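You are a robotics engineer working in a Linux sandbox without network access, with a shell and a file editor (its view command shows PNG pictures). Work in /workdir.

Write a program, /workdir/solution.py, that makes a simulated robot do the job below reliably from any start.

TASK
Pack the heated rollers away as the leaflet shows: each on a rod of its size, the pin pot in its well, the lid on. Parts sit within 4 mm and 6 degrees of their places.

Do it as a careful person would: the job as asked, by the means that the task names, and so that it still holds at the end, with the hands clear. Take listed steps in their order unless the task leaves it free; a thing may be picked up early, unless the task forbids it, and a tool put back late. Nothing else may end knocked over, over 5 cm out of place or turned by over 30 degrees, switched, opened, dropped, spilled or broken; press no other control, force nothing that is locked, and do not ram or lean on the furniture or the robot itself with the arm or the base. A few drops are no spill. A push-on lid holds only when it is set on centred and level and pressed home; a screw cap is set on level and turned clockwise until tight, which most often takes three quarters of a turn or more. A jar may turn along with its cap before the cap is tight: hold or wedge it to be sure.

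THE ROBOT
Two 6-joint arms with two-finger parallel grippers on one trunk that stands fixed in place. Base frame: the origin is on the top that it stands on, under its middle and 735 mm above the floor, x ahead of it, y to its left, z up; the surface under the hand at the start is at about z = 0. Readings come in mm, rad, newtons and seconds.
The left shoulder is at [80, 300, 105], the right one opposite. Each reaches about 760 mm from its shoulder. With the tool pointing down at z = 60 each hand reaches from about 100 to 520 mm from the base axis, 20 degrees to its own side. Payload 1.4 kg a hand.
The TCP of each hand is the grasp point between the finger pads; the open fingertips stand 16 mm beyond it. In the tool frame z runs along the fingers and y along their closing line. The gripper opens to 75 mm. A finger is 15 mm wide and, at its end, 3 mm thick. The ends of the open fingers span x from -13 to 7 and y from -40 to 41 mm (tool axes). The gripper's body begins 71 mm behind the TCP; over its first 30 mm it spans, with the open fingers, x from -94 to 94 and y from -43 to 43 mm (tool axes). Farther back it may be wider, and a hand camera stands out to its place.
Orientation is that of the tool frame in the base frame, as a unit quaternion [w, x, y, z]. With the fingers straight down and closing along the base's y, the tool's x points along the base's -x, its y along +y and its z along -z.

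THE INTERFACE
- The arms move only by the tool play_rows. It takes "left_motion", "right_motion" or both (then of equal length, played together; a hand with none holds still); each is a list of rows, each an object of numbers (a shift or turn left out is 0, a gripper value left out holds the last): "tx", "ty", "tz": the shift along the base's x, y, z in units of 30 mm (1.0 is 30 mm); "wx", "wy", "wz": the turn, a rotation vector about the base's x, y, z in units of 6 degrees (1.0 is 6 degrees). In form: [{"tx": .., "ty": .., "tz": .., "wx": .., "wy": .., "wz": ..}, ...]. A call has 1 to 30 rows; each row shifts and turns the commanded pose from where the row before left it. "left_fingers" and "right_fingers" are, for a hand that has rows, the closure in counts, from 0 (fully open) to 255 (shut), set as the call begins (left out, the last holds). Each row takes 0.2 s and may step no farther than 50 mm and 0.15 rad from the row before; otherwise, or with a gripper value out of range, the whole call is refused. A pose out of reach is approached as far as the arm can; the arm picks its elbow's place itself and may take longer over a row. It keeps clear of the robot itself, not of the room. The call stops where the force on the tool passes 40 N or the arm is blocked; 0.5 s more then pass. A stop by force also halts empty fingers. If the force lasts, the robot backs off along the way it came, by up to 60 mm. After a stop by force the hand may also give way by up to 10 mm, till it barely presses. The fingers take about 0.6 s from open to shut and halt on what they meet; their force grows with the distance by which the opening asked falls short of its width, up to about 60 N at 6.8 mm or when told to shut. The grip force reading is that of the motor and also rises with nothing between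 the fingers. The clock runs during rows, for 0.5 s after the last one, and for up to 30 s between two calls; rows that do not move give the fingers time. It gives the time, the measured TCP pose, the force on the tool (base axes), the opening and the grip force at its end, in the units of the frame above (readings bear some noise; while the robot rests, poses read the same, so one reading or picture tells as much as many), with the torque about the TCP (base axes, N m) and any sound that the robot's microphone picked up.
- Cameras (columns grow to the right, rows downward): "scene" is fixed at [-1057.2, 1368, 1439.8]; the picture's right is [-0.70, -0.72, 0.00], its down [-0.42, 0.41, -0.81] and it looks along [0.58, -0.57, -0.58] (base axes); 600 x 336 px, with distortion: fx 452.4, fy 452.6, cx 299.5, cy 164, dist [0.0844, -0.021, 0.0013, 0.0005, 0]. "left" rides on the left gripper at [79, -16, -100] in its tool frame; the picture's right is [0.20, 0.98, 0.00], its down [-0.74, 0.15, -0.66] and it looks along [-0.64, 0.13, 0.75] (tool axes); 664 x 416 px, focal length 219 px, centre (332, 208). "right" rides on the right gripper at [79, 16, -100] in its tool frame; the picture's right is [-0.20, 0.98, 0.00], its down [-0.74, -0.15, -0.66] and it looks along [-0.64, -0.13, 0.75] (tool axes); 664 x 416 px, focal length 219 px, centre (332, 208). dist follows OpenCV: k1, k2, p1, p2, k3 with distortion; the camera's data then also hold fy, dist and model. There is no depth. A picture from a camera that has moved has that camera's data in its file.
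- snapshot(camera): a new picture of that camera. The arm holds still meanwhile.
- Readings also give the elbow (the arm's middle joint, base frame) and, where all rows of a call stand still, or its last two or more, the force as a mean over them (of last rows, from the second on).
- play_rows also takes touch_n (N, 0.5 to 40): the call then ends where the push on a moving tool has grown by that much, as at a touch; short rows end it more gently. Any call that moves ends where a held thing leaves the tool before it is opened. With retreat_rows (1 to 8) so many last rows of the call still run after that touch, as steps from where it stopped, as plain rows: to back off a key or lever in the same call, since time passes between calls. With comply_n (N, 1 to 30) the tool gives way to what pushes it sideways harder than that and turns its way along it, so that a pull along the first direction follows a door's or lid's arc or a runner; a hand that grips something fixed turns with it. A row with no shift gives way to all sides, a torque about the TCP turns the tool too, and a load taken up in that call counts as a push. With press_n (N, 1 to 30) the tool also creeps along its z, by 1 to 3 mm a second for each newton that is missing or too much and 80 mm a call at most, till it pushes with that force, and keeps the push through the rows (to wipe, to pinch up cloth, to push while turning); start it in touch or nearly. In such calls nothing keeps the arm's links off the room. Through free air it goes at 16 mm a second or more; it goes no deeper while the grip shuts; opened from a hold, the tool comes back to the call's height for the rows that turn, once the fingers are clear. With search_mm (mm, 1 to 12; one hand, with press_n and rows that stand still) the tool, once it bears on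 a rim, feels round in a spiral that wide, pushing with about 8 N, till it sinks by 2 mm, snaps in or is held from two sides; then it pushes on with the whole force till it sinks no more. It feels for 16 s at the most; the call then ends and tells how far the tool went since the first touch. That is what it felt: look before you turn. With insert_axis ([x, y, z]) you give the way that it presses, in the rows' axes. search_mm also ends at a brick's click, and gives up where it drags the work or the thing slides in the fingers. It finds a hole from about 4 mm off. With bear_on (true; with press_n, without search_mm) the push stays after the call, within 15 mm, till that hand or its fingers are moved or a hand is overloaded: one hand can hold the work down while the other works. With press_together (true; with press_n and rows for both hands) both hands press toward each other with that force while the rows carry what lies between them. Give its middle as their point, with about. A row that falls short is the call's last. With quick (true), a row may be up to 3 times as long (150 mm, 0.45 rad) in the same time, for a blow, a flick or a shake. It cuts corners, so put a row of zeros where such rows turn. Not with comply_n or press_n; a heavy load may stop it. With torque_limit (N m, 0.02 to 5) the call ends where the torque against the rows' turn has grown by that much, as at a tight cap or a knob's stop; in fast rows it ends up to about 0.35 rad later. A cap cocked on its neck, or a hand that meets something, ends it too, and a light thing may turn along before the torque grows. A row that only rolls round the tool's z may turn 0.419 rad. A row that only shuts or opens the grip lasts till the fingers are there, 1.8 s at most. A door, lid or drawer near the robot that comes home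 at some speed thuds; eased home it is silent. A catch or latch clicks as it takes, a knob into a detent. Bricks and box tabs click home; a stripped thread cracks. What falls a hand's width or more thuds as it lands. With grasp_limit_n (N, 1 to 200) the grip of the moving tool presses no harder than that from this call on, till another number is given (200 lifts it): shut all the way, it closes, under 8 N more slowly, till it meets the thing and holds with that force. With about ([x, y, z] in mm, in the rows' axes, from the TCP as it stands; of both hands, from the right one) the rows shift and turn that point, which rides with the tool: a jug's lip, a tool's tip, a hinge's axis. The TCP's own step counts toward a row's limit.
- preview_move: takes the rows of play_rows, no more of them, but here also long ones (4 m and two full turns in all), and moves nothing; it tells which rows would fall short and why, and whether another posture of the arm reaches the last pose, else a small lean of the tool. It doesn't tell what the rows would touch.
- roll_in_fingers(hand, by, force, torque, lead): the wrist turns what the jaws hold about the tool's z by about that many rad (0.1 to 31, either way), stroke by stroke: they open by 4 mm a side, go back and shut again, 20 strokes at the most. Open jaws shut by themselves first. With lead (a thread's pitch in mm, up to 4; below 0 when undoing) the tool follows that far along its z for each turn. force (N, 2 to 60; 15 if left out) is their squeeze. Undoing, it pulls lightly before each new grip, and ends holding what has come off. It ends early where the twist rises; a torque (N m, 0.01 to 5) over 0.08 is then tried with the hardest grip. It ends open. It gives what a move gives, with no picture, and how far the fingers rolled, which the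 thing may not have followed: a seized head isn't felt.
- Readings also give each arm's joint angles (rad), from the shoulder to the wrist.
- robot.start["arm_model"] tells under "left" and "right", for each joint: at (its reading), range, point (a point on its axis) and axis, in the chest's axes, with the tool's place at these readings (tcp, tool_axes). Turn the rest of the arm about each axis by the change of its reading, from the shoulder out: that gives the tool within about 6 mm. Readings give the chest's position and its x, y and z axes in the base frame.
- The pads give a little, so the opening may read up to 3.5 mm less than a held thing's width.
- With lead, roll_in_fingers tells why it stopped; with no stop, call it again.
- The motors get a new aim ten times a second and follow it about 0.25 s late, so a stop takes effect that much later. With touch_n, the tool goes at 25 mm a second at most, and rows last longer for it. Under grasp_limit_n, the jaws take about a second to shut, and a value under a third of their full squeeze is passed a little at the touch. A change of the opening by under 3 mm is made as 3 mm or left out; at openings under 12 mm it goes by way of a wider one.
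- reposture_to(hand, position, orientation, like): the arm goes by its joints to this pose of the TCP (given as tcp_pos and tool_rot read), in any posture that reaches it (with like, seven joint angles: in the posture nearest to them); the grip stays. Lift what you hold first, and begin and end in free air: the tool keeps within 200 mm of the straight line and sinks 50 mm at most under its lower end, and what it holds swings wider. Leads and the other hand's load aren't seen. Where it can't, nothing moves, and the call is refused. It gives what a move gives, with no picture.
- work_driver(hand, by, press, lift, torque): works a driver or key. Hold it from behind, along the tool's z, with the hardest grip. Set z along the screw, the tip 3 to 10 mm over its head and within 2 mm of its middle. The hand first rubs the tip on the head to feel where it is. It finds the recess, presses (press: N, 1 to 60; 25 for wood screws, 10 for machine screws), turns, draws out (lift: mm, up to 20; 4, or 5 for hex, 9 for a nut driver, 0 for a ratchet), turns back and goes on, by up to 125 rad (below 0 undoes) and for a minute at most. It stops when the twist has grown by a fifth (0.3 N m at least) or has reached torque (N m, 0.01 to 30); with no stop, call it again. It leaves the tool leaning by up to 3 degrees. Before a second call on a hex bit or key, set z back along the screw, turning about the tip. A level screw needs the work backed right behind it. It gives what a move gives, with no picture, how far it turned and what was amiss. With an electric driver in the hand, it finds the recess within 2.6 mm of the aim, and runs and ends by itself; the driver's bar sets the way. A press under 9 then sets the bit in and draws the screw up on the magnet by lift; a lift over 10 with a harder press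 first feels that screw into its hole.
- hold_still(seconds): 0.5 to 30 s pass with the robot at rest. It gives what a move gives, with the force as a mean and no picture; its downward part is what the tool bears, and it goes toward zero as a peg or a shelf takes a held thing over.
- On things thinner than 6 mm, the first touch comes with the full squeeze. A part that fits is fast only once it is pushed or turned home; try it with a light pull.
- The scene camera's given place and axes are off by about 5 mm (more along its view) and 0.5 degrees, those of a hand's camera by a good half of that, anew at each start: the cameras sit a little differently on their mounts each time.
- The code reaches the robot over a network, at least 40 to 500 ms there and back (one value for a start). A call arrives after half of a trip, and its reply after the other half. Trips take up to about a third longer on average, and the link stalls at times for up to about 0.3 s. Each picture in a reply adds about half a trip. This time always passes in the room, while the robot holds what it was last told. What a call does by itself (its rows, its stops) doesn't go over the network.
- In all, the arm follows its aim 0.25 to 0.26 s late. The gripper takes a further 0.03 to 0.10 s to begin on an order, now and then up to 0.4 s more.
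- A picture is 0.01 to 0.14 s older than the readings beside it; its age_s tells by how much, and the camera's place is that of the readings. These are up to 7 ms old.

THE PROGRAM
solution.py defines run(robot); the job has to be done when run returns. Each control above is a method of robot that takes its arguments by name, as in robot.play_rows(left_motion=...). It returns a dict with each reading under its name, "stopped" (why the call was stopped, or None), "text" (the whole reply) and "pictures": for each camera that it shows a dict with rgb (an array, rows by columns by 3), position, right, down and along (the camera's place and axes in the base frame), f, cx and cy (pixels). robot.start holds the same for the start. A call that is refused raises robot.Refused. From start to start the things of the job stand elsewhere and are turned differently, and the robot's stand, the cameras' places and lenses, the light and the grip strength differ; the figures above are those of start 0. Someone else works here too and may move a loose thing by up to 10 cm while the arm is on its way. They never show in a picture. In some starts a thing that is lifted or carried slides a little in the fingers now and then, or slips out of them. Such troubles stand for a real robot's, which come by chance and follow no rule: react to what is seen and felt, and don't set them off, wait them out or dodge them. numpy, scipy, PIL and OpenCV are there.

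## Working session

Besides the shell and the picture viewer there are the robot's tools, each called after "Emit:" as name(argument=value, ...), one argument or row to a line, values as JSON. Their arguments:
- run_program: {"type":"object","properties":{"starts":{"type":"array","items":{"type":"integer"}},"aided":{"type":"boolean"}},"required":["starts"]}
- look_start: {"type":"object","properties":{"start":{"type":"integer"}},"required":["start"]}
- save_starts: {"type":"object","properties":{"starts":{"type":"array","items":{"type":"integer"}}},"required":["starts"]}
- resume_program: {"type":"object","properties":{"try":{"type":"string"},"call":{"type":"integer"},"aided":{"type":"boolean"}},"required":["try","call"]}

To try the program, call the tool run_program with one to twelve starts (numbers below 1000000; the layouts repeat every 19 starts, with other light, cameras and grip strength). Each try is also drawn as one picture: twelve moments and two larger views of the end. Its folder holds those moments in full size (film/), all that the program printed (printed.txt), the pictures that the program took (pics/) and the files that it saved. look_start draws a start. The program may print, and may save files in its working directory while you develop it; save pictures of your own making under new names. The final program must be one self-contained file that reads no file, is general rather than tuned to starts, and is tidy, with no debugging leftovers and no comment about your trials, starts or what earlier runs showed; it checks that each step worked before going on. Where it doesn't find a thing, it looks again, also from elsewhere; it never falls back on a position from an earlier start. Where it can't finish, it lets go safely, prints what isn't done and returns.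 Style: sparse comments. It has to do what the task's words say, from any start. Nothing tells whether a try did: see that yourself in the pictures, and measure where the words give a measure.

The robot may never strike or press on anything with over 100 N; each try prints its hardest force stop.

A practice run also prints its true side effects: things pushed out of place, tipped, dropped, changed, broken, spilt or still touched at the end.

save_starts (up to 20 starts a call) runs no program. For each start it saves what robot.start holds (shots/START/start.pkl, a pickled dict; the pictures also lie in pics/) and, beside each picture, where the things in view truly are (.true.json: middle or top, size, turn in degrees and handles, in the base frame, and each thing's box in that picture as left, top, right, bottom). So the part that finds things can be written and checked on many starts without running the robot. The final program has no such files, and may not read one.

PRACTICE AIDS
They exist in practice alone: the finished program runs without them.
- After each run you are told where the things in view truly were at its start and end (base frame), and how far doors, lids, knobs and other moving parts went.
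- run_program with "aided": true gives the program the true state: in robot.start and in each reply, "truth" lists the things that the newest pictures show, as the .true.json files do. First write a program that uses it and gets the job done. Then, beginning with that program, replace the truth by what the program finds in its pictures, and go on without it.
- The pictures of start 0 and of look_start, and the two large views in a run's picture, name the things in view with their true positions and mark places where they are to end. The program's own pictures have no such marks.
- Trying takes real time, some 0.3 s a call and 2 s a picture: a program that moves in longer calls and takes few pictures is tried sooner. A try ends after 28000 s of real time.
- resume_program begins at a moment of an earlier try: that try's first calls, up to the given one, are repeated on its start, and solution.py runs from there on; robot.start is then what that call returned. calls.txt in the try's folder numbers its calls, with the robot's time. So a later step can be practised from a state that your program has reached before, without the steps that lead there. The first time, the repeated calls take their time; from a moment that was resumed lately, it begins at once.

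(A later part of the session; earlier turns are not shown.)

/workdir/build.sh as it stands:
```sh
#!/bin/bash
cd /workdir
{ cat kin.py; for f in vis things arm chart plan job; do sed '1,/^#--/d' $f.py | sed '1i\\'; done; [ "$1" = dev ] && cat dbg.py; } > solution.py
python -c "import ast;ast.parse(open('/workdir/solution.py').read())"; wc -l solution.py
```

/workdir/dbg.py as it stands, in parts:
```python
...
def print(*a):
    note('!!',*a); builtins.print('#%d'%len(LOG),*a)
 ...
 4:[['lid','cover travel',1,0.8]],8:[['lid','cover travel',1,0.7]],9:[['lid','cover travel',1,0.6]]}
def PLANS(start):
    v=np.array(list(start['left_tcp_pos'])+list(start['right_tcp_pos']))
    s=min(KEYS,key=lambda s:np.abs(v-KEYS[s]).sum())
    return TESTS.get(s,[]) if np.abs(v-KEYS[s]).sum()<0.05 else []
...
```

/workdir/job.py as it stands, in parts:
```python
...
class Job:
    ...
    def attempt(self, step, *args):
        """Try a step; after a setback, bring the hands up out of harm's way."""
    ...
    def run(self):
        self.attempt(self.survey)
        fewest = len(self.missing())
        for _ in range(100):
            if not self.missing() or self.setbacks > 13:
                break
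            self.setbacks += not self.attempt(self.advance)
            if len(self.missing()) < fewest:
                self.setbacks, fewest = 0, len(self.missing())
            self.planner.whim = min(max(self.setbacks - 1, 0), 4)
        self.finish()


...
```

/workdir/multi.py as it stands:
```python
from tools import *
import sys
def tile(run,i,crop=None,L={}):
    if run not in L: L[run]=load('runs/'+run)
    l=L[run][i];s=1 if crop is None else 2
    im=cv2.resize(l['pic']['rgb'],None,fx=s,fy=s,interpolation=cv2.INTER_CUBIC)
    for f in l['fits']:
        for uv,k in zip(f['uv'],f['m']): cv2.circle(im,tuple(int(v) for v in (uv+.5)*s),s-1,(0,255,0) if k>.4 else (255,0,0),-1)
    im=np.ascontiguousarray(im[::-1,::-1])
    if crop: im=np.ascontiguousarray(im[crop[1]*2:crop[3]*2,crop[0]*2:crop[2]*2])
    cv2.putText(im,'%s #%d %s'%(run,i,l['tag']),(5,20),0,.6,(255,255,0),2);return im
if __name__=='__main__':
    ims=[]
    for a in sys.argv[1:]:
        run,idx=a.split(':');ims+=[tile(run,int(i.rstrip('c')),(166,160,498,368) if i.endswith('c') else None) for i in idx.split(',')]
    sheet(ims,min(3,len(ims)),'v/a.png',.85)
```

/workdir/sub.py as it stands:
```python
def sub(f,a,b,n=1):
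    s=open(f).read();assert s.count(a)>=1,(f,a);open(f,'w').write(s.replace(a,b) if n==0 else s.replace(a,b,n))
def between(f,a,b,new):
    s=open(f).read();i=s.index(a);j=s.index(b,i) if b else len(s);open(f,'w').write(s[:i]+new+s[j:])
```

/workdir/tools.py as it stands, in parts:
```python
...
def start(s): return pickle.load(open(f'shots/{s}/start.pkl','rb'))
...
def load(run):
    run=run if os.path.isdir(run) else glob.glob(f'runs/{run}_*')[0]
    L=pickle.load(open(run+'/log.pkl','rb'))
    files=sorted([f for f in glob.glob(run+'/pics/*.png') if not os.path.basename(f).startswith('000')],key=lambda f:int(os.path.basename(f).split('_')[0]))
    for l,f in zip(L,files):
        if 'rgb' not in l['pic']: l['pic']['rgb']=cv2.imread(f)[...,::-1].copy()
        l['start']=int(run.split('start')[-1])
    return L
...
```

Emit:
run_program(
  starts=[0,1,2,4,8,9],
  aided=true,
)

```text
start 0: the program ran to its end; ended at 1535 s after 625 calls; force stops 0; side effects: none; picture: runs/021_start0/film.png
truly, at the start (base frame, mm): roller heater middle [342.0, 173.0, 48.0], turned -99.0 degrees; large hair roller middle [399.0, -100.0, 35.0], turned -91.0 degrees; large hair roller middle [265.0, -222.0, 22.0], turned -169.0 degrees; medium hair roller middle [395.0, -236.0, 35.0], turned -91.0 degrees; medium hair roller middle [325.0, -99.0, 35.0], turned -91.0 degrees; small hair roller middle [402.0, -168.0, 35.0], turned -91.0 degrees; small hair roller middle [254.0, -114.0, 17.0], turned -11.0 degrees; hair pin pot middle [333.0, -195.0, 31.0], turned -91.0 degrees; roller heater lid middle [365.0, 472.0, 53.0], turned -45.0 degrees; roller tray middle [328.0, -165.0, 8.0], turned -91.0 degrees; roller leaflet middle [582.0, 61.0, 133.0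], turned -88.0 degrees
truly, at the end (base frame, mm): roller heater middle [342.0, 173.0, 48.0], turned -99.0 degrees; large hair roller middle [385.0, 249.0, 75.0], turned -52.0 degrees; large hair roller middle [324.0, 259.0, 75.0], turned -145.0 degrees; medium hair roller middle [315.0, 203.0, 75.0], turned 37.0 degrees; medium hair roller middle [377.0, 193.0, 75.0], turned -39.0 degrees; small hair roller middle [307.0, 151.0, 75.0], turned -36.0 degrees; small hair roller middle [368.0, 142.0, 75.0], turned 82.0 degrees; hair pin pot middle [329.0, 93.0, 71.0], turned -57.0 degrees; roller heater lid middle [490.0, 493.0, 53.0], turned -36.0 degrees; roller tray middle [328.0, -165.0, 8.0], turned -91.0 degrees; folded shorts middle [144.0, -745.0, 24.0], turned -89.0 degrees; folded shorts middle [136.0, -748.0, 8.0], turned -91.0 degrees
truly, parts that move: pink gift box lid turns from 90 (shut) to 0 (open) degrees: -0 at the start, -0 to -0 on the way, -0 at the end; pink gift box left lid wing turns from 90 (shut) to 0 (open) degrees: 0 at the start, 0 to 0 on the way, 0 at the end
#89 DROP ['lid', 'cover travel', 0, 0.4] lid [375.1 358.5 139.7]
#89 Setback: the lid has slipped out of the fingers.
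#98 Setback: the lid cannot be seen where expected.
#118 Setback: no lid can be taken.
#138 Setback: no lid can be taken.
#158 Setback: no lid can be taken.
#166 Setback: the lid cannot be seen where expected.
#175 Setback: the lid cannot be seen where expected.
#183 Setback: the lid cannot be seen where expected.
#191 Setback: the lid cannot be seen where expected.
#198 Setback: the lid cannot be seen where expected.
#206 Setback: the lid cannot be seen where expected.
#214 Setback: the lid cannot be seen where expected.
#221 Setback: the lid cannot be seen where expected.
#229 Setback: the lid cannot be seen where expected.
#229 Not put in place: lid.

start 1: the program ran to its end; ended at 583 s after 289 calls; force stops 0; side effects: none; picture: runs/021_start1/film.png
truly, at the start (base frame, mm): roller heater middle [306.0, 139.0, 48.0], turned 171.0 degrees; large hair roller middle [401.0, -93.0, 35.0], turned -85.0 degrees; large hair roller middle [281.0, -228.0, 22.0], turned -163.0 degrees; medium hair roller middle [412.0, -228.0, 35.0], turned -85.0 degrees; medium hair roller middle [327.0, -99.0, 35.0], turned -85.0 degrees; small hair roller middle [411.0, -160.0, 35.0], turned -85.0 degrees; small hair roller middle [259.0, -122.0, 17.0], turned -5.0 degrees; hair pin pot middle [346.0, -194.0, 31.0], turned -85.0 degrees; roller heater lid middle [257.0, 466.0, 53.0], turned 57.0 degrees; roller tray middle [337.0, -165.0, 8.0], turned -85.0 degrees; roller leaflet middle [577.0, 198.0, 133.0], turned -93.0 degrees
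truly, at the end (base frame, mm): roller heater middle [306.0, 139.0, 48.0], turned 171.0 degrees; large hair roller middle [392.0, 157.0, 75.0], turned -65.0 degrees; large hair roller middle [381.0, 95.0, 75.0], turned 116.0 degrees; medium hair roller middle [325.0, 104.0, 75.0], turned -35.0 degrees; medium hair roller middle [335.0, 166.0, 75.0], turned -49.0 degrees; small hair roller middle [274.0, 112.0, 75.0], turned -39.0 degrees; small hair roller middle [284.0, 174.0, 75.0], turned 112.0 degrees; hair pin pot middle [226.0, 151.0, 71.0], turned -35.0 degrees; roller heater lid middle [306.0, 139.0, 89.0], turned -9.0 degrees; roller tray middle [338.0, -165.0, 8.0], turned -85.0 degrees; folded shorts middle [144.0, -745.0, 24.0], turned -89.0 degrees; folded shorts middle [136.0, -748.0, 8.0], turned -91.0 degrees; roller leaflet middle [578.0, 198.0, 133.0], turned -93.0 degrees
#84 DROP ['lid', 'cover travel', 0, 0.55] lid [347.6 289.  109.7]
#84 Setback: the lid has slipped out of the fingers.
#98 The rollers and the pin pot are packed and the lid is on.

start 2: the program ran to its end; ended at 2305 s after 814 calls; force stops 0; side effects: none; picture: runs/021_start2/film.png
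truly, at the start (base frame, mm): roller heater middle [350.0, 156.0, 48.0], turned 173.0 degrees; large hair roller middle [408.0, -44.0, 35.0], turned -90.0 degrees; large hair roller middle [276.0, -168.0, 22.0], turned -168.0 degrees; medium hair roller middle [406.0, -180.0, 35.0], turned -90.0 degrees; medium hair roller middle [334.0, -44.0, 35.0], turned -90.0 degrees; small hair roller middle [412.0, -112.0, 35.0], turned -90.0 degrees; small hair roller middle [264.0, -60.0, 17.0], turned -10.0 degrees; hair pin pot middle [344.0, -140.0, 31.0], turned -90.0 degrees; roller heater lid middle [333.0, 452.0, 53.0], turned 27.0 degrees; roller leaflet middle [608.0, 263.0, 133.0], turned -93.0 degrees; roller tray middle [338.0, -110.0, 8.0], turned -90.0 degrees; pink pyjama shorts middle [522.0, -709.0, 34.0], its own corners (two of the hem, then the upper outer ends) [[476.0, -699.0, 1.0], [485.0, -828.0, 1.0], [589.0, -827.0, 6.0], [615.0, -679.0, 2.0]], the middle of its top edge [542.0, -785.0, 1.0], 18% lying open
truly, at the end (base frame, mm): roller heater middle [350.0, 156.0, 48.0], turned 173.0 degrees; large hair roller middle [435.0, 175.0, 75.0], turned -60.0 degrees; large hair roller middle [427.0, 114.0, 75.0], turned -127.0 degrees; medium hair roller middle [371.0, 121.0, 75.0], turned -58.0 degrees; medium hair roller middle [379.0, 183.0, 75.0], turned -54.0 degrees; small hair roller middle [319.0, 129.0, 75.0], turned -40.0 degrees; small hair roller middle [327.0, 190.0, 75.0], turned 83.0 degrees; hair pin pot middle [270.0, 165.0, 71.0], turned -61.0 degrees; roller heater lid middle [359.0, 513.0, 52.0], turned -10.0 degrees; folded shorts middle [144.0, -695.0, 24.0], turned -89.0 degrees; folded shorts middle [136.0, -698.0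, 8.0], turned -91.0 degrees; roller tray middle [338.0, -110.0, 8.0], turned -90.0 degrees; roller leaflet middle [608.0, 263.0, 133.0], turned -93.0 degrees; pink pyjama shorts middle [522.0, -709.0, 34.0], its own corners (two of the hem, then the upper outer ends) [[476.0, -699.0, 1.0], [485.0, -828.0, 1.0], [589.0, -827.0, 6.0], [615.0, -679.0, 2.0]], the middle of its top edge [542.0, -785.0, 1.0], 18% lying open
#79 DROP ['lid', 'cover travel', 0, 0.7] lid [356.4 234.1 128.1]
#79 Setback: the lid has slipped out of the fingers.
#93 Setback: the lid cannot be seen where expected.
#111 Setback: no lid can be taken.
#124 Setback: the lid cannot be seen where expected.
#142 Setback: no lid can be taken.
#160 Setback: no lid can be taken.
#178 Setback: no lid can be taken.
#191 Setback: the lid cannot be seen where expected.
#204 Setback: the lid cannot be seen where expected.
#217 Setback: the lid cannot be seen where expected.
#231 Setback: the lid cannot be seen where expected.
#249 Setback: no lid can be taken.
#267 Setback: no lid can be taken.
#285 Setback: no lid can be taken.
#285 Not put in place: lid.

start 4: the program ran to its end; ended at 2696 s after 928 calls; force stops 0; side effects: none; picture: runs/021_start4/film.png
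truly, at the start (base frame, mm): roller heater middle [296.0, 73.0, 48.0], turned 176.0 degrees; large hair roller middle [408.0, -94.0, 35.0], turned -90.0 degrees; large hair roller middle [276.0, -218.0, 22.0], turned -168.0 degrees; medium hair roller middle [406.0, -230.0, 35.0], turned -90.0 degrees; medium hair roller middle [334.0, -94.0, 35.0], turned -90.0 degrees; small hair roller middle [412.0, -162.0, 35.0], turned -90.0 degrees; small hair roller middle [264.0, -110.0, 17.0], turned -10.0 degrees; hair pin pot middle [344.0, -190.0, 31.0], turned -90.0 degrees; roller heater lid middle [251.0, 468.0, 53.0], turned -154.0 degrees; roller tray middle [338.0, -160.0, 8.0], turned -90.0 degrees; roller leaflet middle [622.0, 88.0, 133.0], turned -89.0 degrees
truly, at the end (base frame, mm): roller heater middle [296.0, 72.0, 48.0], turned 176.0 degrees; large hair roller middle [375.0, 35.0, 75.0], turned -105.0 degrees; large hair roller middle [379.0, 97.0, 75.0], turned -101.0 degrees; medium hair roller middle [323.0, 101.0, 75.0], turned -33.0 degrees; medium hair roller middle [318.0, 39.0, 75.0], turned -51.0 degrees; small hair roller middle [267.0, 44.0, 75.0], turned -36.0 degrees; small hair roller middle [270.0, 105.0, 75.0], turned 88.0 degrees; hair pin pot middle [214.0, 78.0, 71.0], turned -46.0 degrees; roller heater lid middle [390.0, 407.0, 52.0], turned 153.0 degrees; roller tray middle [339.0, -160.0, 8.0], turned -90.0 degrees; folded shorts middle [144.0, -745.0, 24.0], turned -89.0 degrees; folded shorts middle [136.0, -748.0, 8.0], turned -91.0 degrees
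#77 DROP ['lid', 'cover travel', 0, 0.8] lid [336.1 150.7 129.4]
#77 Setback: the lid has slipped out of the fingers.
#97 Setback: no lid can be taken.
#117 Setback: no lid can be taken.
#137 Setback: no lid can be taken.
#157 Setback: no lid can be taken.
#177 Setback: no lid can be taken.
#197 Setback: no lid can be taken.
#217 Setback: no lid can be taken.
#237 Setback: no lid can be taken.
#257 Setback: no lid can be taken.
#277 Setback: no lid can be taken.
#297 Setback: no lid can be taken.
#317 Setback: no lid can be taken.
#337 Setback: no lid can be taken.
#337 Not put in place: lid.

start 8: the program ran to its end; ended at 520 s after 296 calls; force stops 0; side effects: none; picture: runs/021_start8/film.png
truly, at the start (base frame, mm): roller heater middle [322.0, 8.0, 48.0], turned -177.0 degrees; large hair roller middle [408.0, -194.0, 35.0], turned -90.0 degrees; large hair roller middle [276.0, -318.0, 22.0], turned -168.0 degrees; medium hair roller middle [406.0, -330.0, 35.0], turned -90.0 degrees; medium hair roller middle [334.0, -194.0, 35.0], turned -90.0 degrees; small hair roller middle [412.0, -262.0, 35.0], turned -90.0 degrees; small hair roller middle [264.0, -210.0, 17.0], turned -10.0 degrees; hair pin pot middle [344.0, -290.0, 31.0], turned -90.0 degrees; roller heater lid middle [295.0, 359.0, 53.0], turned -64.0 degrees; roller tray middle [338.0, -260.0, 8.0], turned -90.0 degrees; roller leaflet middle [627.0, -4.0, 133.0], turned -89.0 degrees
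truly, at the end (base frame, mm): roller heater middle [322.0, 8.0, 48.0], turned -177.0 degrees; large hair roller middle [405.0, -19.0, 75.0], turned -63.0 degrees; large hair roller middle [401.0, 44.0, 75.0], turned -87.0 degrees; medium hair roller middle [348.0, -22.0, 75.0], turned -46.0 degrees; medium hair roller middle [345.0, 39.0, 75.0], turned -69.0 degrees; small hair roller middle [296.0, -26.0, 75.0], turned -28.0 degrees; small hair roller middle [293.0, 36.0, 75.0], turned 94.0 degrees; hair pin pot middle [241.0, 2.0, 71.0], turned -35.0 degrees; roller heater lid middle [321.0, 8.0, 89.0], turned 3.0 degrees; roller tray middle [338.0, -260.0, 8.0], turned -90.0 degrees
#80 DROP ['lid', 'cover travel', 0, 0.7] lid [356.  145.4 111.7]
#80 Setback: the lid has slipped out of the fingers.
#96 The rollers and the pin pot are packed and the lid is on.

start 9: the program ran to its end; ended at 528 s after 286 calls; force stops 0; side effects: none; picture: runs/021_start9/film.png
truly, at the start (base frame, mm): roller heater middle [252.0, 5.0, 48.0], turned -4.0 degrees; large hair roller middle [399.0, -176.0, 35.0], turned -84.0 degrees; large hair roller middle [281.0, -314.0, 22.0], turned -162.0 degrees; medium hair roller middle [412.0, -312.0, 35.0], turned -84.0 degrees; medium hair roller middle [325.0, -185.0, 35.0], turned -84.0 degrees; small hair roller middle [410.0, -244.0, 35.0], turned -84.0 degrees; small hair roller middle [257.0, -208.0, 17.0], turned -4.0 degrees; hair pin pot middle [346.0, -279.0, 31.0], turned -84.0 degrees; roller heater lid middle [361.0, 382.0, 53.0], turned 74.0 degrees; roller tray middle [337.0, -250.0, 8.0], turned -84.0 degrees; roller leaflet middle [607.0, -95.0, 133.0], turned -94.0 degrees
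truly, at the end (base frame, mm): roller heater middle [252.0, 5.0, 48.0], turned -4.0 degrees; large hair roller middle [169.0, -21.0, 75.0], turned -13.0 degrees; large hair roller middle [172.0, 41.0, 75.0], turned 177.0 degrees; medium hair roller middle [230.0, 37.0, 75.0], turned -34.0 degrees; medium hair roller middle [224.0, -25.0, 75.0], turned -66.0 degrees; small hair roller middle [277.0, -28.0, 75.0], turned -56.0 degrees; small hair roller middle [281.0, 33.0, 75.0], turned 91.0 degrees; hair pin pot middle [333.0, -1.0, 71.0], turned -30.0 degrees; roller heater lid middle [253.0, 4.0, 89.0], turned -4.0 degrees; roller tray middle [336.0, -250.0, 8.0], turned -84.0 degrees
#80 DROP ['lid', 'cover travel', 0, 0.6] lid [360.2 136.4 129.5]
#80 Setback: the lid has slipped out of the fingers.
#91 The rollers and the pin pot are packed and the lid is on.
```

```bash
cd /workdir; cat > e_.py <<'E'
from tools import *
for s,i in ((0,89),(1,84),(2,79),(4,77),(8,80),(9,80)):
    L=pickle.load(open(f'runs/021_start{s}/log.pkl','rb'));last=None
    for k,l in enumerate(L[i:i+25]):
        t=[(t['centre'],t['yaw'],t['tilt']) for t in l['truth'] if t['name']=='roller heater lid']
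        if t and last is None: print(s,i+k,t);last=t
E
python e_.py; for s in 1 8 9; do echo == $s; grep -A60 'DROP' runs/021_start$s/log.txt | grep -E '^#|!!' | cut -c1-150 | head -9; done; python multi.py 021_start0:89,96,97 021_start2:79,91,92 021_start4:77,78,79
```

```text
0 89 [([490.0, 493.0, 53.0], -36.0, 180)]
1 84 [([360.0, 292.0, 53.0], -2.0, 0)]
2 79 [([359.0, 513.0, 52.0], -10.0, 158)]
4 77 [([390.0, 407.0, 52.0], 153.0, 158)]
8 80 [([342.0, 258.0, 53.0], 46.0, 0)]
9 80 [([360.0, 110.0, 83.0], 16.0, 18)]
== 1
!! DROP ['lid', 'cover travel', 0, 0.55] lid [347.6 289.  109.7]
!! Setback: the lid has slipped out of the fingers.
#84 attempt l  
#85 inspect l  hea 0.87/274 [300.4 137.    1.1] tru[306. 139.  48.] 
#86 pick l  lid 0.71/129 [353.1 292.1   0.1] tru[360. 292.  53.] 
#87 pick l  lid 0.67/120 [352.9 292.2   0.1] tru[360. 292.  53.] 
#88 pick l  lid 0.68/87 [349.9 292.   39.2] tru[356. 292.  92.] inhand [36.   0.1 95.7] [-19.9  -0.1] 
#89 look l  hea 0.81/147 [300.4 137.6   1.1] tru[306. 139.  48.] lid 0.81/105 [298.8 139.5 112.9] tru[304. 141. 165.] inhand [36.3 -0.1 95.3] [-20.1  
#90 look l  hea 0.81/148 [300.4 137.5   1.1] tru[306. 139.  48.] lid 0.80/104 [301.1 138.6 113.4] tru[306. 140. 166.] inhand [36.4 -0.2 95.2] [-20.1  
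== 8
!! DROP ['lid', 'cover travel', 0, 0.7] lid [356.  145.4 111.7]
!! Setback: the lid has slipped out of the fingers.
#80 attempt l  
#81 inspect l  hea 0.83/247 [329.8  15.6   0.8] tru[322.   8.  48.] 
#82 pick l  lid 0.63/114 [348.5 270.6  -0.1] tru[342. 258.  53.] 
#83 pick l  lid 0.59/105 [348.3 270.3  -0.1] tru[342. 258.  53.] 
#84 pick l  lid 0.66/84 [344.6 268.8  38.6] tru[340. 258.  92.] inhand [ 25.9   0.5 100.8] [-14.6  -0.3] 
#85 look l  hea 0.73/140 [329.2  15.9   0.8] tru[322.   8.  48.] lid 0.65/84 [327.4  20.5 124.3] tru[319.  21. 176.] inhand [ 25.6   0.6 101. ] [-14.5
#86 look l  hea 0.73/142 [329.5  16.3   0.7] tru[322.   8.  48.] lid 0.66/85 [329.5  18.5 124.9] tru[321.  19. 177.] inhand [ 25.8   0.6 101. ] [-14.6
== 9
!! DROP ['lid', 'cover travel', 0, 0.6] lid [360.2 136.4 129.5]
!! Setback: the lid has slipped out of the fingers.
#80 attempt r  
#81 pick l  lid 0.72/138 [355.6 103.4  34.7] tru[360. 110.  83.] 
#82 pick l  lid 0.74/139 [355.7 104.1  34.8] tru[360. 110.  83.] 
#83 pick l  lid 0.64/85 [349.  107.3  71.6] tru[355. 114. 120.] inhand [43.  -0.1 92.3] [-24.8  -0.1] 
#84 look l  hea 0.67/140 [250.7  11.7   1.6] tru[252.   5.  48.] lid 0.64/85 [251.2  12.7 111.8] tru[252.   5. 163.] inhand [42.9 -0.3 92.4] [-24.9   
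#85 look l  hea 0.65/136 [250.6  11.5   1.6] tru[252.   5.  48.] lid 0.63/84 [252.3  13.3 112. ] tru[253.   6. 163.] inhand [42.6 -0.2 92.4] [-24.8   
#86 look l  hea 0.63/126 [250.2  11.4   1.6] tru[252.   5.  48.] lid 0.63/84 [250.4  11.7  94. ] tru[252.   4. 146.] inhand [43.3 -0.2 92.2] [-24.9  -
```

View /workdir/v/a.png

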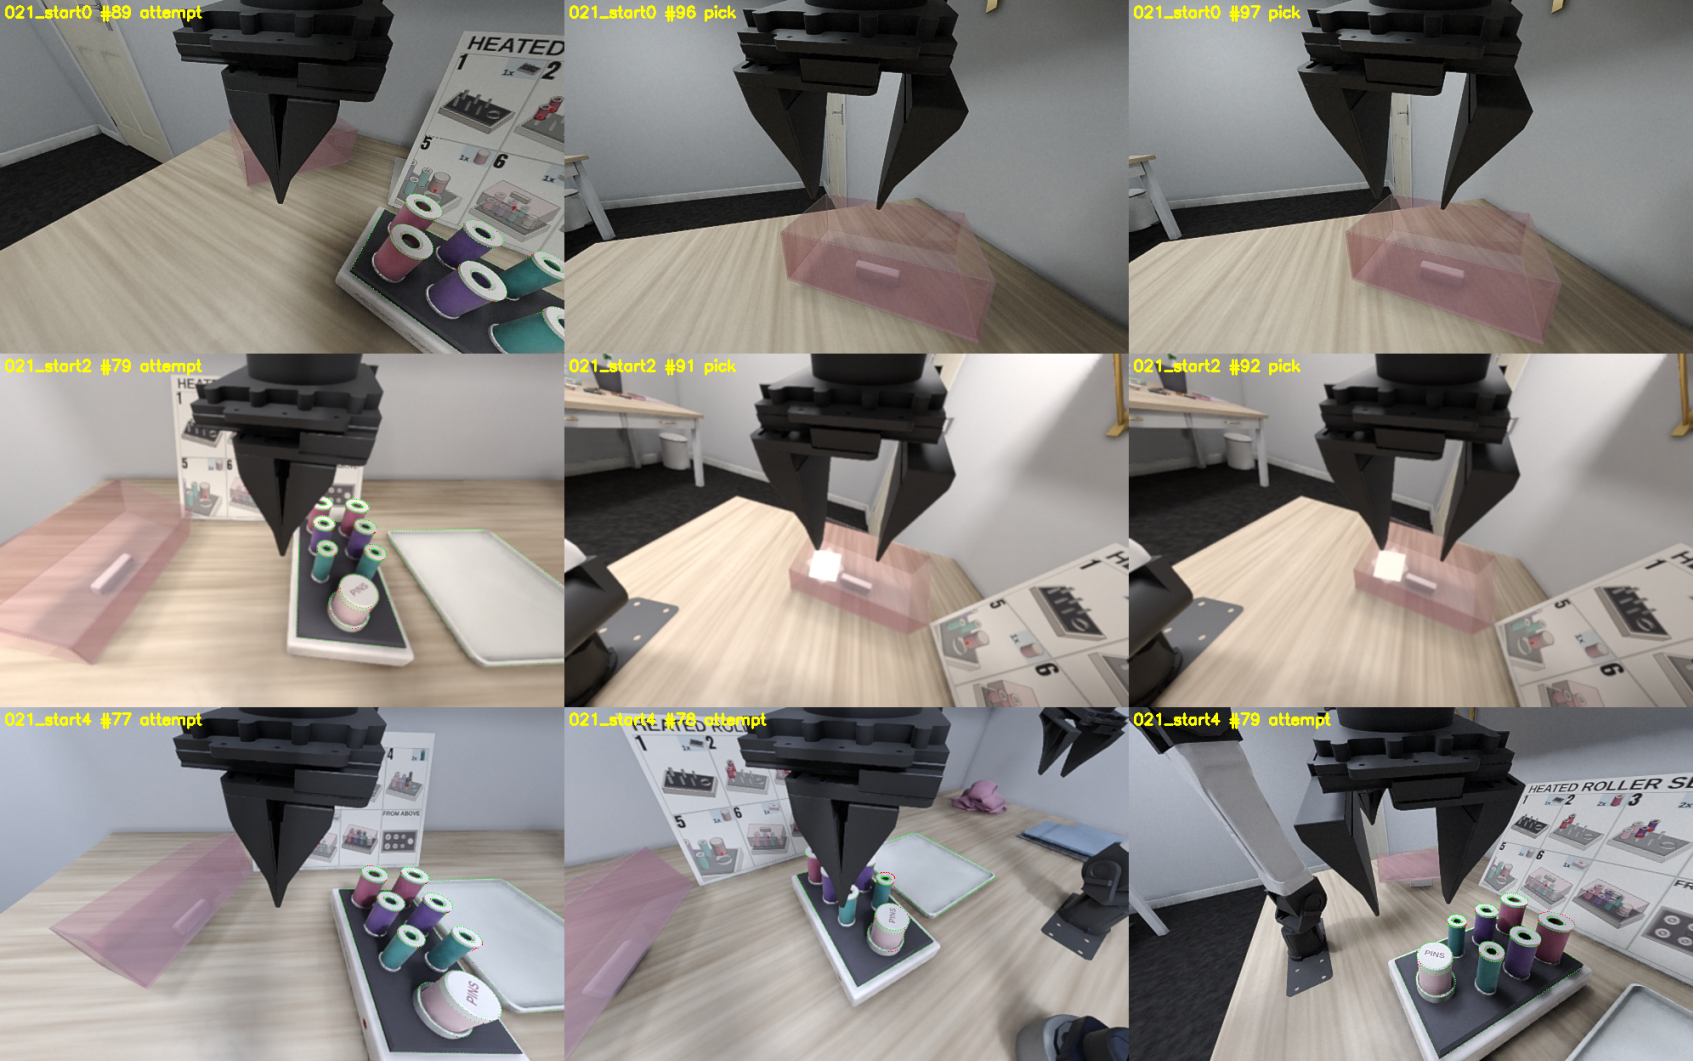

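```bash
cd /workdir && cat > e_.py <<'E'
from sub import *
sub('job.py',"""            self.setbacks += not self.attempt(self.advance)
""","""            if not self.attempt(self.advance):
                self.setbacks += 1
""")
between('dbg.py','TESTS={','def PLANS',"""TESTS={0:[['large roller','insert travel',1,0.3]],1:[['medium roller','insert travel',2,0.9]],2:[['small roller','centre',2,1.0]],
 4:[['pin pot','insert travel',1,0.4]],8:[['large roller','pick withdraw',1,1.0],['pin pot','pick withdraw',1,1.0]],9:[['small roller','set_down travel',1,0.6]]}
""")
E
python e_.py; ./build.sh dev && python -c "
import solution,tools
for s in (0,1,2,3): print(solution.PLANS(tools.start(s)))"
```

```text
2002 solution.py
[['large roller', 'insert travel', 1, 0.3]]
[['medium roller', 'insert travel', 2, 0.9]]
[['small roller', 'centre', 2, 1.0]]
[]
```

Emit:
run_program(
  starts=[0,1,2,4,8,9],
  aided=true,
)

```text
start 0: the program ran to its end; ended at 622 s after 361 calls; force stops 0; side effects: none; picture: runs/022_start0/film.png
truly, at the start (base frame, mm): roller heater middle [342.0, 173.0, 48.0], turned -99.0 degrees; large hair roller middle [399.0, -100.0, 35.0], turned -91.0 degrees; large hair roller middle [265.0, -222.0, 22.0], turned -169.0 degrees; medium hair roller middle [395.0, -236.0, 35.0], turned -91.0 degrees; medium hair roller middle [325.0, -99.0, 35.0], turned -91.0 degrees; small hair roller middle [402.0, -168.0, 35.0], turned -91.0 degrees; small hair roller middle [254.0, -114.0, 17.0], turned -11.0 degrees; hair pin pot middle [333.0, -195.0, 31.0], turned -91.0 degrees; roller heater lid middle [365.0, 472.0, 53.0], turned -45.0 degrees; roller tray middle [328.0, -165.0, 8.0], turned -91.0 degrees; roller leaflet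 middle [582.0, 61.0, 133.0], turned -88.0 degrees
truly, at the end (base frame, mm): roller heater middle [342.0, 174.0, 48.0], turned -99.0 degrees; large hair roller middle [385.0, 249.0, 75.0], turned -144.0 degrees; medium hair roller middle [315.0, 203.0, 75.0], turned 6.0 degrees; medium hair roller middle [376.0, 194.0, 75.0], turned -75.0 degrees; small hair roller middle [306.0, 152.0, 75.0], turned -31.0 degrees; small hair roller middle [367.0, 142.0, 75.0], turned 141.0 degrees; hair pin pot middle [328.0, 93.0, 71.0], turned -30.0 degrees; roller heater lid middle [424.0, 431.0, 53.0], turned -47.0 degrees; roller tray middle [328.0, -165.0, 8.0], turned -91.0 degrees; folded shorts middle [144.0, -745.0, 24.0], turned -89.0 degrees; folded shorts middle [136.0, -748.0, 8.0], turned -91.0 degrees
#8 DROP ['large roller', 'insert travel', 0, 0.3] large roller [359.2 -28.8 144.4]
#8 Setback: the large roller has slipped out of the fingers.
#27 Setback: no large roller can be taken.
#28 Setback: no large roller can be taken.
#29 Setback: no large roller can be taken.
#30 Setback: no large roller can be taken.
#31 Setback: no large roller can be taken.
#32 Setback: no large roller can be taken.
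#40 Setback: no large roller can be taken.
#41 Setback: no large roller can be taken.
#42 Setback: no large roller can be taken.
#43 Setback: no large roller can be taken.
#44 Setback: no large roller can be taken.
#45 Setback: no large roller can be taken.
#60 Setback: no large roller can be taken.
#61 Setback: no large roller can be taken.
#62 Setback: no large roller can be taken.
#63 Setback: no large roller can be taken.
#64 Setback: no large roller can be taken.
#65 Setback: no large roller can be taken.
#76 Setback: no large roller can be taken.
#77 Setback: no large roller can be taken.
#78 Setback: no large roller can be taken.
#79 Setback: no large roller can be taken.
#80 Setback: no large roller can be taken.
#81 Setback: no large roller can be taken.
#99 Setback: no large roller can be taken.
#100 Setback: no large roller can be taken.
#101 Setback: no large roller can be taken.
#102 Setback: no large roller can be taken.
#103 Setback: no large roller can be taken.
#104 Setback: no large roller can be taken.
#116 Setback: no large roller can be taken.
#117 Setback: no large roller can be taken.
#118 Setback: no large roller can be taken.
#119 Setback: no large roller can be taken.
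#120 Setback: no large roller can be taken.
#121 Setback: no large roller can be taken.
#122 Setback: no large roller can be taken.
#123 Setback: no large roller can be taken.
#124 Setback: no large roller can be taken.
#125 Setback: no large roller can be taken.
#126 Setback: no large roller can be taken.
#127 Setback: no large roller can be taken.
#128 Setback: no large roller can be taken.
#129 Setback: no large roller can be taken.
#129 Not put in place: large roller, lid.

start 1: the program ran to its end; ended at 589 s after 290 calls; force stops 0; side effects: none; picture: runs/022_start1/film.png
truly, at the start (base frame, mm): roller heater middle [306.0, 139.0, 48.0], turned 171.0 degrees; large hair roller middle [401.0, -93.0, 35.0], turned -85.0 degrees; large hair roller middle [281.0, -228.0, 22.0], turned -163.0 degrees; medium hair roller middle [412.0, -228.0, 35.0], turned -85.0 degrees; medium hair roller middle [327.0, -99.0, 35.0], turned -85.0 degrees; small hair roller middle [411.0, -160.0, 35.0], turned -85.0 degrees; small hair roller middle [259.0, -122.0, 17.0], turned -5.0 degrees; hair pin pot middle [346.0, -194.0, 31.0], turned -85.0 degrees; roller heater lid middle [257.0, 466.0, 53.0], turned 57.0 degrees; roller tray middle [337.0, -165.0, 8.0], turned -85.0 degrees; roller leaflet middle [577.0, 198.0, 133.0], turned -93.0 degrees
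truly, at the end (base frame, mm): roller heater middle [306.0, 139.0, 48.0], turned 171.0 degrees; large hair roller middle [391.0, 157.0, 75.0], turned -70.0 degrees; large hair roller middle [382.0, 95.0, 75.0], turned -144.0 degrees; medium hair roller middle [326.0, 105.0, 75.0], turned -95.0 degrees; medium hair roller middle [335.0, 166.0, 75.0], turned -49.0 degrees; small hair roller middle [274.0, 113.0, 75.0], turned -34.0 degrees; small hair roller middle [284.0, 175.0, 75.0], turned 141.0 degrees; hair pin pot middle [226.0, 152.0, 71.0], turned -52.0 degrees; roller heater lid middle [306.0, 139.0, 89.0], turned -9.0 degrees; roller tray middle [337.0, -165.0, 8.0], turned -85.0 degrees; folded shorts middle [144.0, -745.0, 24.0], turned -89.0 degrees; folded shorts middle [136.0, -748.0, 8.0], turned -91.0 degrees; roller leaflet middle [577.0, 198.0, 133.0], turned -93.0 degrees
#37 DROP ['medium roller', 'insert travel', 0, 0.9] medium roller [343.5  74.3 169.6]
#37 Setback: the medium roller has slipped out of the fingers.
#93 The rollers and the pin pot are packed and the lid is on.

start 2: the program ran to its end; ended at 617 s after 360 calls; force stops 0; side effects: none; picture: runs/022_start2/film.png
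truly, at the start (base frame, mm): roller heater middle [350.0, 156.0, 48.0], turned 173.0 degrees; large hair roller middle [408.0, -44.0, 35.0], turned -90.0 degrees; large hair roller middle [276.0, -168.0, 22.0], turned -168.0 degrees; medium hair roller middle [406.0, -180.0, 35.0], turned -90.0 degrees; medium hair roller middle [334.0, -44.0, 35.0], turned -90.0 degrees; small hair roller middle [412.0, -112.0, 35.0], turned -90.0 degrees; small hair roller middle [264.0, -60.0, 17.0], turned -10.0 degrees; hair pin pot middle [344.0, -140.0, 31.0], turned -90.0 degrees; roller heater lid middle [333.0, 452.0, 53.0], turned 27.0 degrees; roller leaflet middle [608.0, 263.0, 133.0], turned -93.0 degrees; roller tray middle [338.0, -110.0, 8.0], turned -90.0 degrees; pink pyjama shorts middle [522.0, -709.0, 34.0], its own corners (two of the hem, then the upper outer ends) [[476.0, -699.0, 1.0], [485.0, -828.0, 1.0], [589.0, -827.0, 6.0], [615.0, -679.0, 2.0]], the middle of its top edge [542.0, -785.0, 1.0], 18% lying open
truly, at the end (base frame, mm): roller heater middle [338.0, 214.0, 48.0], turned 170.0 degrees; large hair roller middle [424.0, 230.0, 75.0], turned -46.0 degrees; large hair roller middle [414.0, 170.0, 75.0], turned 156.0 degrees; medium hair roller middle [358.0, 179.0, 75.0], turned -64.0 degrees; medium hair roller middle [368.0, 240.0, 75.0], turned -42.0 degrees; small hair roller middle [306.0, 189.0, 75.0], turned -71.0 degrees; small hair roller middle [317.0, 249.0, 75.0], turned -10.0 degrees; hair pin pot middle [259.0, 227.0, 71.0], turned -17.0 degrees; roller heater lid middle [339.0, 214.0, 89.0], turned -10.0 degrees; folded shorts middle [144.0, -695.0, 24.0], turned -89.0 degrees; folded shorts middle [136.0, -698.0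, 8.0], turned -91.0 degrees; roller tray middle [338.0, -110.0, 8.0], turned -90.0 degrees; roller leaflet middle [608.0, 263.0, 133.0], turned -93.0 degrees; pink pyjama shorts middle [522.0, -709.0, 34.0], its own corners (two of the hem, then the upper outer ends) [[476.0, -699.0, 1.0], [485.0, -828.0, 1.0], [589.0, -827.0, 6.0], [615.0, -679.0, 2.0]], the middle of its top edge [542.0, -785.0, 1.0], 18% lying open
#16 Setback: the heater cannot be seen where expected.
#58 DROP ['small roller', 'centre', 0, 1.0] small roller [299.6 182.5 133.2]
#58 Setback: the small roller has slipped out of the fingers.
#86 Setback: the pin pot cannot be seen to sit in place.
#99 Setback: the pin pot cannot be seen to sit in place.
#122 The rollers and the pin pot are packed and the lid is on.

start 4: the program ran to its end; ended at 801 s after 369 calls; force stops 0; side effects: none; picture: runs/022_start4/film.png
truly, at the start (base frame, mm): roller heater middle [296.0, 73.0, 48.0], turned 176.0 degrees; large hair roller middle [408.0, -94.0, 35.0], turned -90.0 degrees; large hair roller middle [276.0, -218.0, 22.0], turned -168.0 degrees; medium hair roller middle [406.0, -230.0, 35.0], turned -90.0 degrees; medium hair roller middle [334.0, -94.0, 35.0], turned -90.0 degrees; small hair roller middle [412.0, -162.0, 35.0], turned -90.0 degrees; small hair roller middle [264.0, -110.0, 17.0], turned -10.0 degrees; hair pin pot middle [344.0, -190.0, 31.0], turned -90.0 degrees; roller heater lid middle [251.0, 468.0, 53.0], turned -154.0 degrees; roller tray middle [338.0, -160.0, 8.0], turned -90.0 degrees; roller leaflet middle [622.0, 88.0, 133.0], turned -89.0 degrees
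truly, at the end (base frame, mm): roller heater middle [296.0, 73.0, 48.0], turned 176.0 degrees; large hair roller middle [375.0, 35.0, 75.0], turned -95.0 degrees; large hair roller middle [379.0, 98.0, 75.0], turned 116.0 degrees; medium hair roller middle [323.0, 101.0, 75.0], turned -27.0 degrees; medium hair roller middle [319.0, 39.0, 75.0], turned -45.0 degrees; small hair roller middle [266.0, 43.0, 75.0], turned -49.0 degrees; small hair roller middle [271.0, 106.0, 75.0], turned 87.0 degrees; hair pin pot middle [215.0, 77.0, 71.0], turned 176.0 degrees; roller heater lid middle [295.0, 73.0, 89.0], turned 176.0 degrees; roller tray middle [338.0, -160.0, 8.0], turned -90.0 degrees; folded shorts middle [144.0, -745.0, 24.0], turned -89.0 degrees; folded shorts middle [136.0, -748.0, 8.0], turned -91.0 degrees
#72 DROP ['pin pot', 'insert travel', 0, 0.4] pin pot [ 306.2 -105.6  156.3]
#72 Setback: the pin pot has slipped out of the fingers.
#80 Setback: the pin pot cannot be seen where expected.
#83 Setback: the pin pot cannot be seen where expected.
#87 Setback: the pin pot cannot be seen where expected.
#89 Setback: the pin pot cannot be seen where expected.
#105 Setback: the lid has slipped out of the fingers.
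#118 The rollers and the pin pot are packed and the lid is on.

start 8: the program ran to its end; ended at 525 s after 303 calls; force stops 0; side effects: none; picture: runs/022_start8/film.png
truly, at the start (base frame, mm): roller heater middle [322.0, 8.0, 48.0], turned -177.0 degrees; large hair roller middle [408.0, -194.0, 35.0], turned -90.0 degrees; large hair roller middle [276.0, -318.0, 22.0], turned -168.0 degrees; medium hair roller middle [406.0, -330.0, 35.0], turned -90.0 degrees; medium hair roller middle [334.0, -194.0, 35.0], turned -90.0 degrees; small hair roller middle [412.0, -262.0, 35.0], turned -90.0 degrees; small hair roller middle [264.0, -210.0, 17.0], turned -10.0 degrees; hair pin pot middle [344.0, -290.0, 31.0], turned -90.0 degrees; roller heater lid middle [295.0, 359.0, 53.0], turned -64.0 degrees; roller tray middle [338.0, -260.0, 8.0], turned -90.0 degrees; roller leaflet middle [627.0, -4.0, 133.0], turned -89.0 degrees
truly, at the end (base frame, mm): roller heater middle [322.0, 8.0, 48.0], turned -177.0 degrees; large hair roller middle [405.0, -19.0, 75.0], turned -110.0 degrees; large hair roller middle [401.0, 43.0, 75.0], turned 174.0 degrees; medium hair roller middle [344.0, 40.0, 75.0], turned -54.0 degrees; medium hair roller middle [348.0, -22.0, 75.0], turned -96.0 degrees; small hair roller middle [296.0, -24.0, 75.0], turned -83.0 degrees; small hair roller middle [293.0, 37.0, 75.0], turned 109.0 degrees; hair pin pot middle [241.0, 3.0, 71.0], turned -46.0 degrees; roller heater lid middle [321.0, 8.0, 89.0], turned 3.0 degrees; roller tray middle [338.0, -260.0, 8.0], turned -90.0 degrees
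#7 DROP ['large roller', 'pick withdraw', 0, 1.0] large roller [ 429.2 -192.8   75.7]
#7 Setback: the large roller has slipped out of the fingers.
#81 DROP ['pin pot', 'pick withdraw', 0, 1.0] pin pot [ 362.  -287.7   68.2]
#81 Setback: the pin pot has slipped out of the fingers.
#102 The rollers and the pin pot are packed and the lid is on.

start 9: the program ran to its end; ended at 601 s after 339 calls; force stops 0; side effects: none; picture: runs/022_start9/film.png
truly, at the start (base frame, mm): roller heater middle [252.0, 5.0, 48.0], turned -4.0 degrees; large hair roller middle [399.0, -176.0, 35.0], turned -84.0 degrees; large hair roller middle [281.0, -314.0, 22.0], turned -162.0 degrees; medium hair roller middle [412.0, -312.0, 35.0], turned -84.0 degrees; medium hair roller middle [325.0, -185.0, 35.0], turned -84.0 degrees; small hair roller middle [410.0, -244.0, 35.0], turned -84.0 degrees; small hair roller middle [257.0, -208.0, 17.0], turned -4.0 degrees; hair pin pot middle [346.0, -279.0, 31.0], turned -84.0 degrees; roller heater lid middle [361.0, 382.0, 53.0], turned 74.0 degrees; roller tray middle [337.0, -250.0, 8.0], turned -84.0 degrees; roller leaflet middle [607.0, -95.0, 133.0], turned -94.0 degrees
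truly, at the end (base frame, mm): roller heater middle [252.0, 5.0, 48.0], turned -4.0 degrees; large hair roller middle [168.0, -21.0, 75.0], turned -22.0 degrees; large hair roller middle [172.0, 41.0, 75.0], turned -134.0 degrees; medium hair roller middle [225.0, -25.0, 75.0], turned -48.0 degrees; medium hair roller middle [230.0, 37.0, 75.0], turned -26.0 degrees; small hair roller middle [277.0, -28.0, 75.0], turned -48.0 degrees; small hair roller middle [281.0, 34.0, 75.0], turned -153.0 degrees; hair pin pot middle [332.0, 0.0, 71.0], turned -100.0 degrees; roller heater lid middle [252.0, 5.0, 89.0], turned -4.0 degrees; roller tray middle [337.0, -250.0, 8.0], turned -84.0 degrees
#60 DROP ['small roller', 'set_down travel', 0, 0.6] small roller [ 315.5 -204.2  161.7]
#60 Setback: the small roller has slipped out of the fingers.
#64 Setback: the small roller cannot be seen where expected.
#67 Setback: the small roller cannot be seen where expected.
#70 Setback: the small roller cannot be seen where expected.
#73 Setback: the small roller cannot be seen where expected.
#76 Setback: the small roller cannot be seen where expected.
#117 The rollers and the pin pot are packed and the lid is on.
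```

```bash
cd /workdir; python rep.py 022_start2 | cut -c1-600; grep -E '^#(1[2-8]) |!!' runs/022_start2/log.txt | head -9 | cut -c1-170;  grep -E '^#(8[2-9]|9[0-9]) |seated pin' runs/022_start2/log.txt | cut -c1-190; python - <<'E'
import pickle
L=pickle.load(open('runs/022_start0/log.pkl','rb'))
for i in (8,9,26,27,28,60,127):
    l=L[i];print(i,l['tag'],[(t['centre'],t['yaw'],t['tilt']) for t in l['truth'] if 'large' in t['name']],[T[:3,3].round() for T in l['state']['T'][1:3]],l['state']['lost'][1:3])
E
python multi.py 022_start0:8,26,27 022_start2:84,85,98
```

```text
runs/022_start2 looks 122 maxF 10 touch ['lower<cover', 'lower<insert', 'lower<lay_off'] []
    moved: | heater #10..11 [-12.  58.   0.]
#12 pick l  lar 0.80/93 [400.7 -53.2  34.9] tru[408. -44.  35.] 
#13 pick l  lar 0.82/66 [400.7 -50.5  76.9] tru[408. -42.  76.] inhand [ 4.2  0.2 18. ] [-21.5  -0.1] 
#14 insert l  heater MISSING lar 0.75/60 [429.2 171.2 157.3] tru[434. 177. 156.] inhand [ 4.2  0.2 18.1] [-21.4   0. ] LOST hea
#15 insert l  heater MISSING lar 0.75/60 [429.  171.6 157.6] tru[434. 177. 156.] inhand [ 4.2  0.3 18. ] [-21.4   0. ] LOST hea
!! Setback: the heater cannot be seen where expected.
#16 attempt l  
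#17 insert l  hea 0.76/121 [331.3 210.3   0.3] tru[338. 214.  48.] lar 0.77/62 [416.1 223.7 154.3] tru[420. 229. 154.] inhand [ 4.1  0.2 18.2] [-21.3   0.2] 
#18 centre l  hea 0.77/112 [331.5 210.4   0.4] tru[338. 214.  48.] lar 0.79/63 [418.1 226.4 130.8] tru[422. 231. 131.] inhand [ 3.9  0.3 18.5] [-21.4   0. ] 
!! DROP ['small roller', 'centre', 0, 1.0] small roller [299.6 182.5 133.2]
#82 centre l  hea 0.78/170 [331.9 207.2   0.6] tru[338. 214.  48.] pin 0.58/35 [252.8 222.   89.4] tru[259. 227.  87.] inhand [ 6.5 -0.   9.5] [-30.   -0.7] 
#83 insert l  hea 0.75/141 [332.  206.7   0.6] tru[338. 214.  48.] pin 0.58/25 [251.  221.8  75.6] tru[258. 228.  74.] inhand [7.5 0.1 9. ] [-30.   -0.1] 
#84 insert l  hea 0.79/214 [331.4 206.7   0.6] tru[338. 214.  48.] 
      seated pin pot True ('0.61', array([-0.5, -0.4,  1.3]), 0.4)
#85 inspect l  hea 0.81/279 [331.5 207.2   0.6] tru[338. 214.  48.] 
      seated pin pot False ('0.57', array([-2.3,  0.8,  4.7]), 4.0)
#86 pick l  pin 0.64/52 [250.7 222.   74.3] tru[259. 227.  71.] 
#87 pick l  pin 0.60/50 [251.1 221.8  73.8] tru[259. 227.  71.] 
#88 pick l  pin 0.61/38 [253.9 221.6 111.4] tru[260. 227. 110.] inhand [ 3.5 -0.  15.6] [-20.2   0.6] 
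#89 insert l  hea 0.93/220 [331.7 207.1   0.5] tru[338. 214.  48.] pin 0.63/40 [253.9 222.5 152.3] tru[259. 228. 151.] inhand [ 3.5  0.  15.3] [-19.9   0.3] 
#90 centre l  hea 0.94/223 [331.5 206.7   0.5] tru[338. 214.  48.] pin 0.65/41 [251.1 222.2 140.7] tru[257. 228. 139.] inhand [ 3.5 -0.2 15.3] [-19.8   0.5] 
#91 centre l  hea 0.84/178 [331.3 206.8   0.5] tru[338. 214.  48.] pin 0.57/36 [250.2 221.6  89.4] tru[257. 227.  88.] inhand [ 3.8  0.  15.2] [-20.4   0.3] 
#92 centre l  hea 0.84/179 [331.  206.6   0.5] tru[338. 214.  48.] pin 0.57/36 [252.7 221.3  89.6] tru[260. 227.  88.] inhand [ 3.8 -0.1 15. ] [-20.1   0.4] 
#93 centre l  hea 0.83/180 [330.7 205.9   0.5] tru[338. 214.  48.] pin 0.57/36 [250.5 221.7  88.7] tru[258. 228.  87.] inhand [ 3.8 -0.  15.2] [-20.4   0.4] 
#94 centre l  hea 0.85/179 [330.9 206.4   0.5] tru[338. 214.  48.] pin 0.57/36 [251.9 220.1  89.7] tru[259. 226.  88.] inhand [ 3.9 -0.1 15. ] [-20.2   0.4] 
#95 centre l  hea 0.84/178 [331.  206.5   0.5] tru[338. 214.  48.] pin 0.56/35 [252.6 221.5  89.6] tru[259. 227.  88.] inhand [ 3.8 -0.1 15.1] [-20.2   0.4] 
#96 insert l  hea 0.80/148 [331.1 206.2   0.5] tru[338. 214.  48.] pin 0.58/26 [250.9 220.7  77.1] tru[259. 227.  75.] inhand [ 4.4  0.  14.5] [-20.8   0.1] 
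#97 insert l  hea 0.84/222 [330.9 206.3   0.6] tru[338. 214.  48.] 
      seated pin pot True ('0.63', array([-1.6, -0.5,  1.5]), 0.2)
#98 inspect l  hea 0.81/278 [331.  207.1   0.6] tru[338. 214.  48.] 
      seated pin pot False ('0.55', array([-2.8,  0.6,  4.2]), 3.7)
#99 pick l  pin 0.65/53 [250.1 222.6  74.3] tru[258. 227.  71.] 
      seated pin pot True ('0.62', array([-0.7, -0.6,  1.4]), 0.3)
      seated pin pot True ('0.59', array([-1.2,  0. ,  3.6]), 1.8)
8 attempt [([326.0, 23.0, 18.0], 68.0, 90), ([265.0, -222.0, 23.0], -169.0, 90)] [array([360., -29.,  31.]), array([ 263., -226.,   23.])] [True, False]
9 pick [([326.0, 23.0, 18.0], 68.0, 90), ([265.0, -222.0, 23.0], -169.0, 90)] [array([328.,  19.,  19.]), array([ 263., -226.,   23.])] [False, False]
26 insert [] [array([329.,  20.,  19.]), array([389., 246., 119.])] [False, False]
27 attempt [] [array([329.,  20.,  19.]), array([389., 247.,  76.])] [True, False]
28 attempt [] [array([329.,  19.,  19.]), array([388., 246.,  76.])] [True, False]
60 attempt [([326.0, 23.0, 18.0], 68.0, 90), ([385.0, 249.0, 75.0], -144.0, 180)] [array([329.,  20.,  19.]), array([389., 248.,  77.])] [True, False]
127 attempt [([326.0, 23.0, 18.0], 68.0, 90), ([385.0, 249.0, 75.0], -144.0, 180)] [array([330.,  21.,  19.]), array([389., 247.,  77.])] [True, False]
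```

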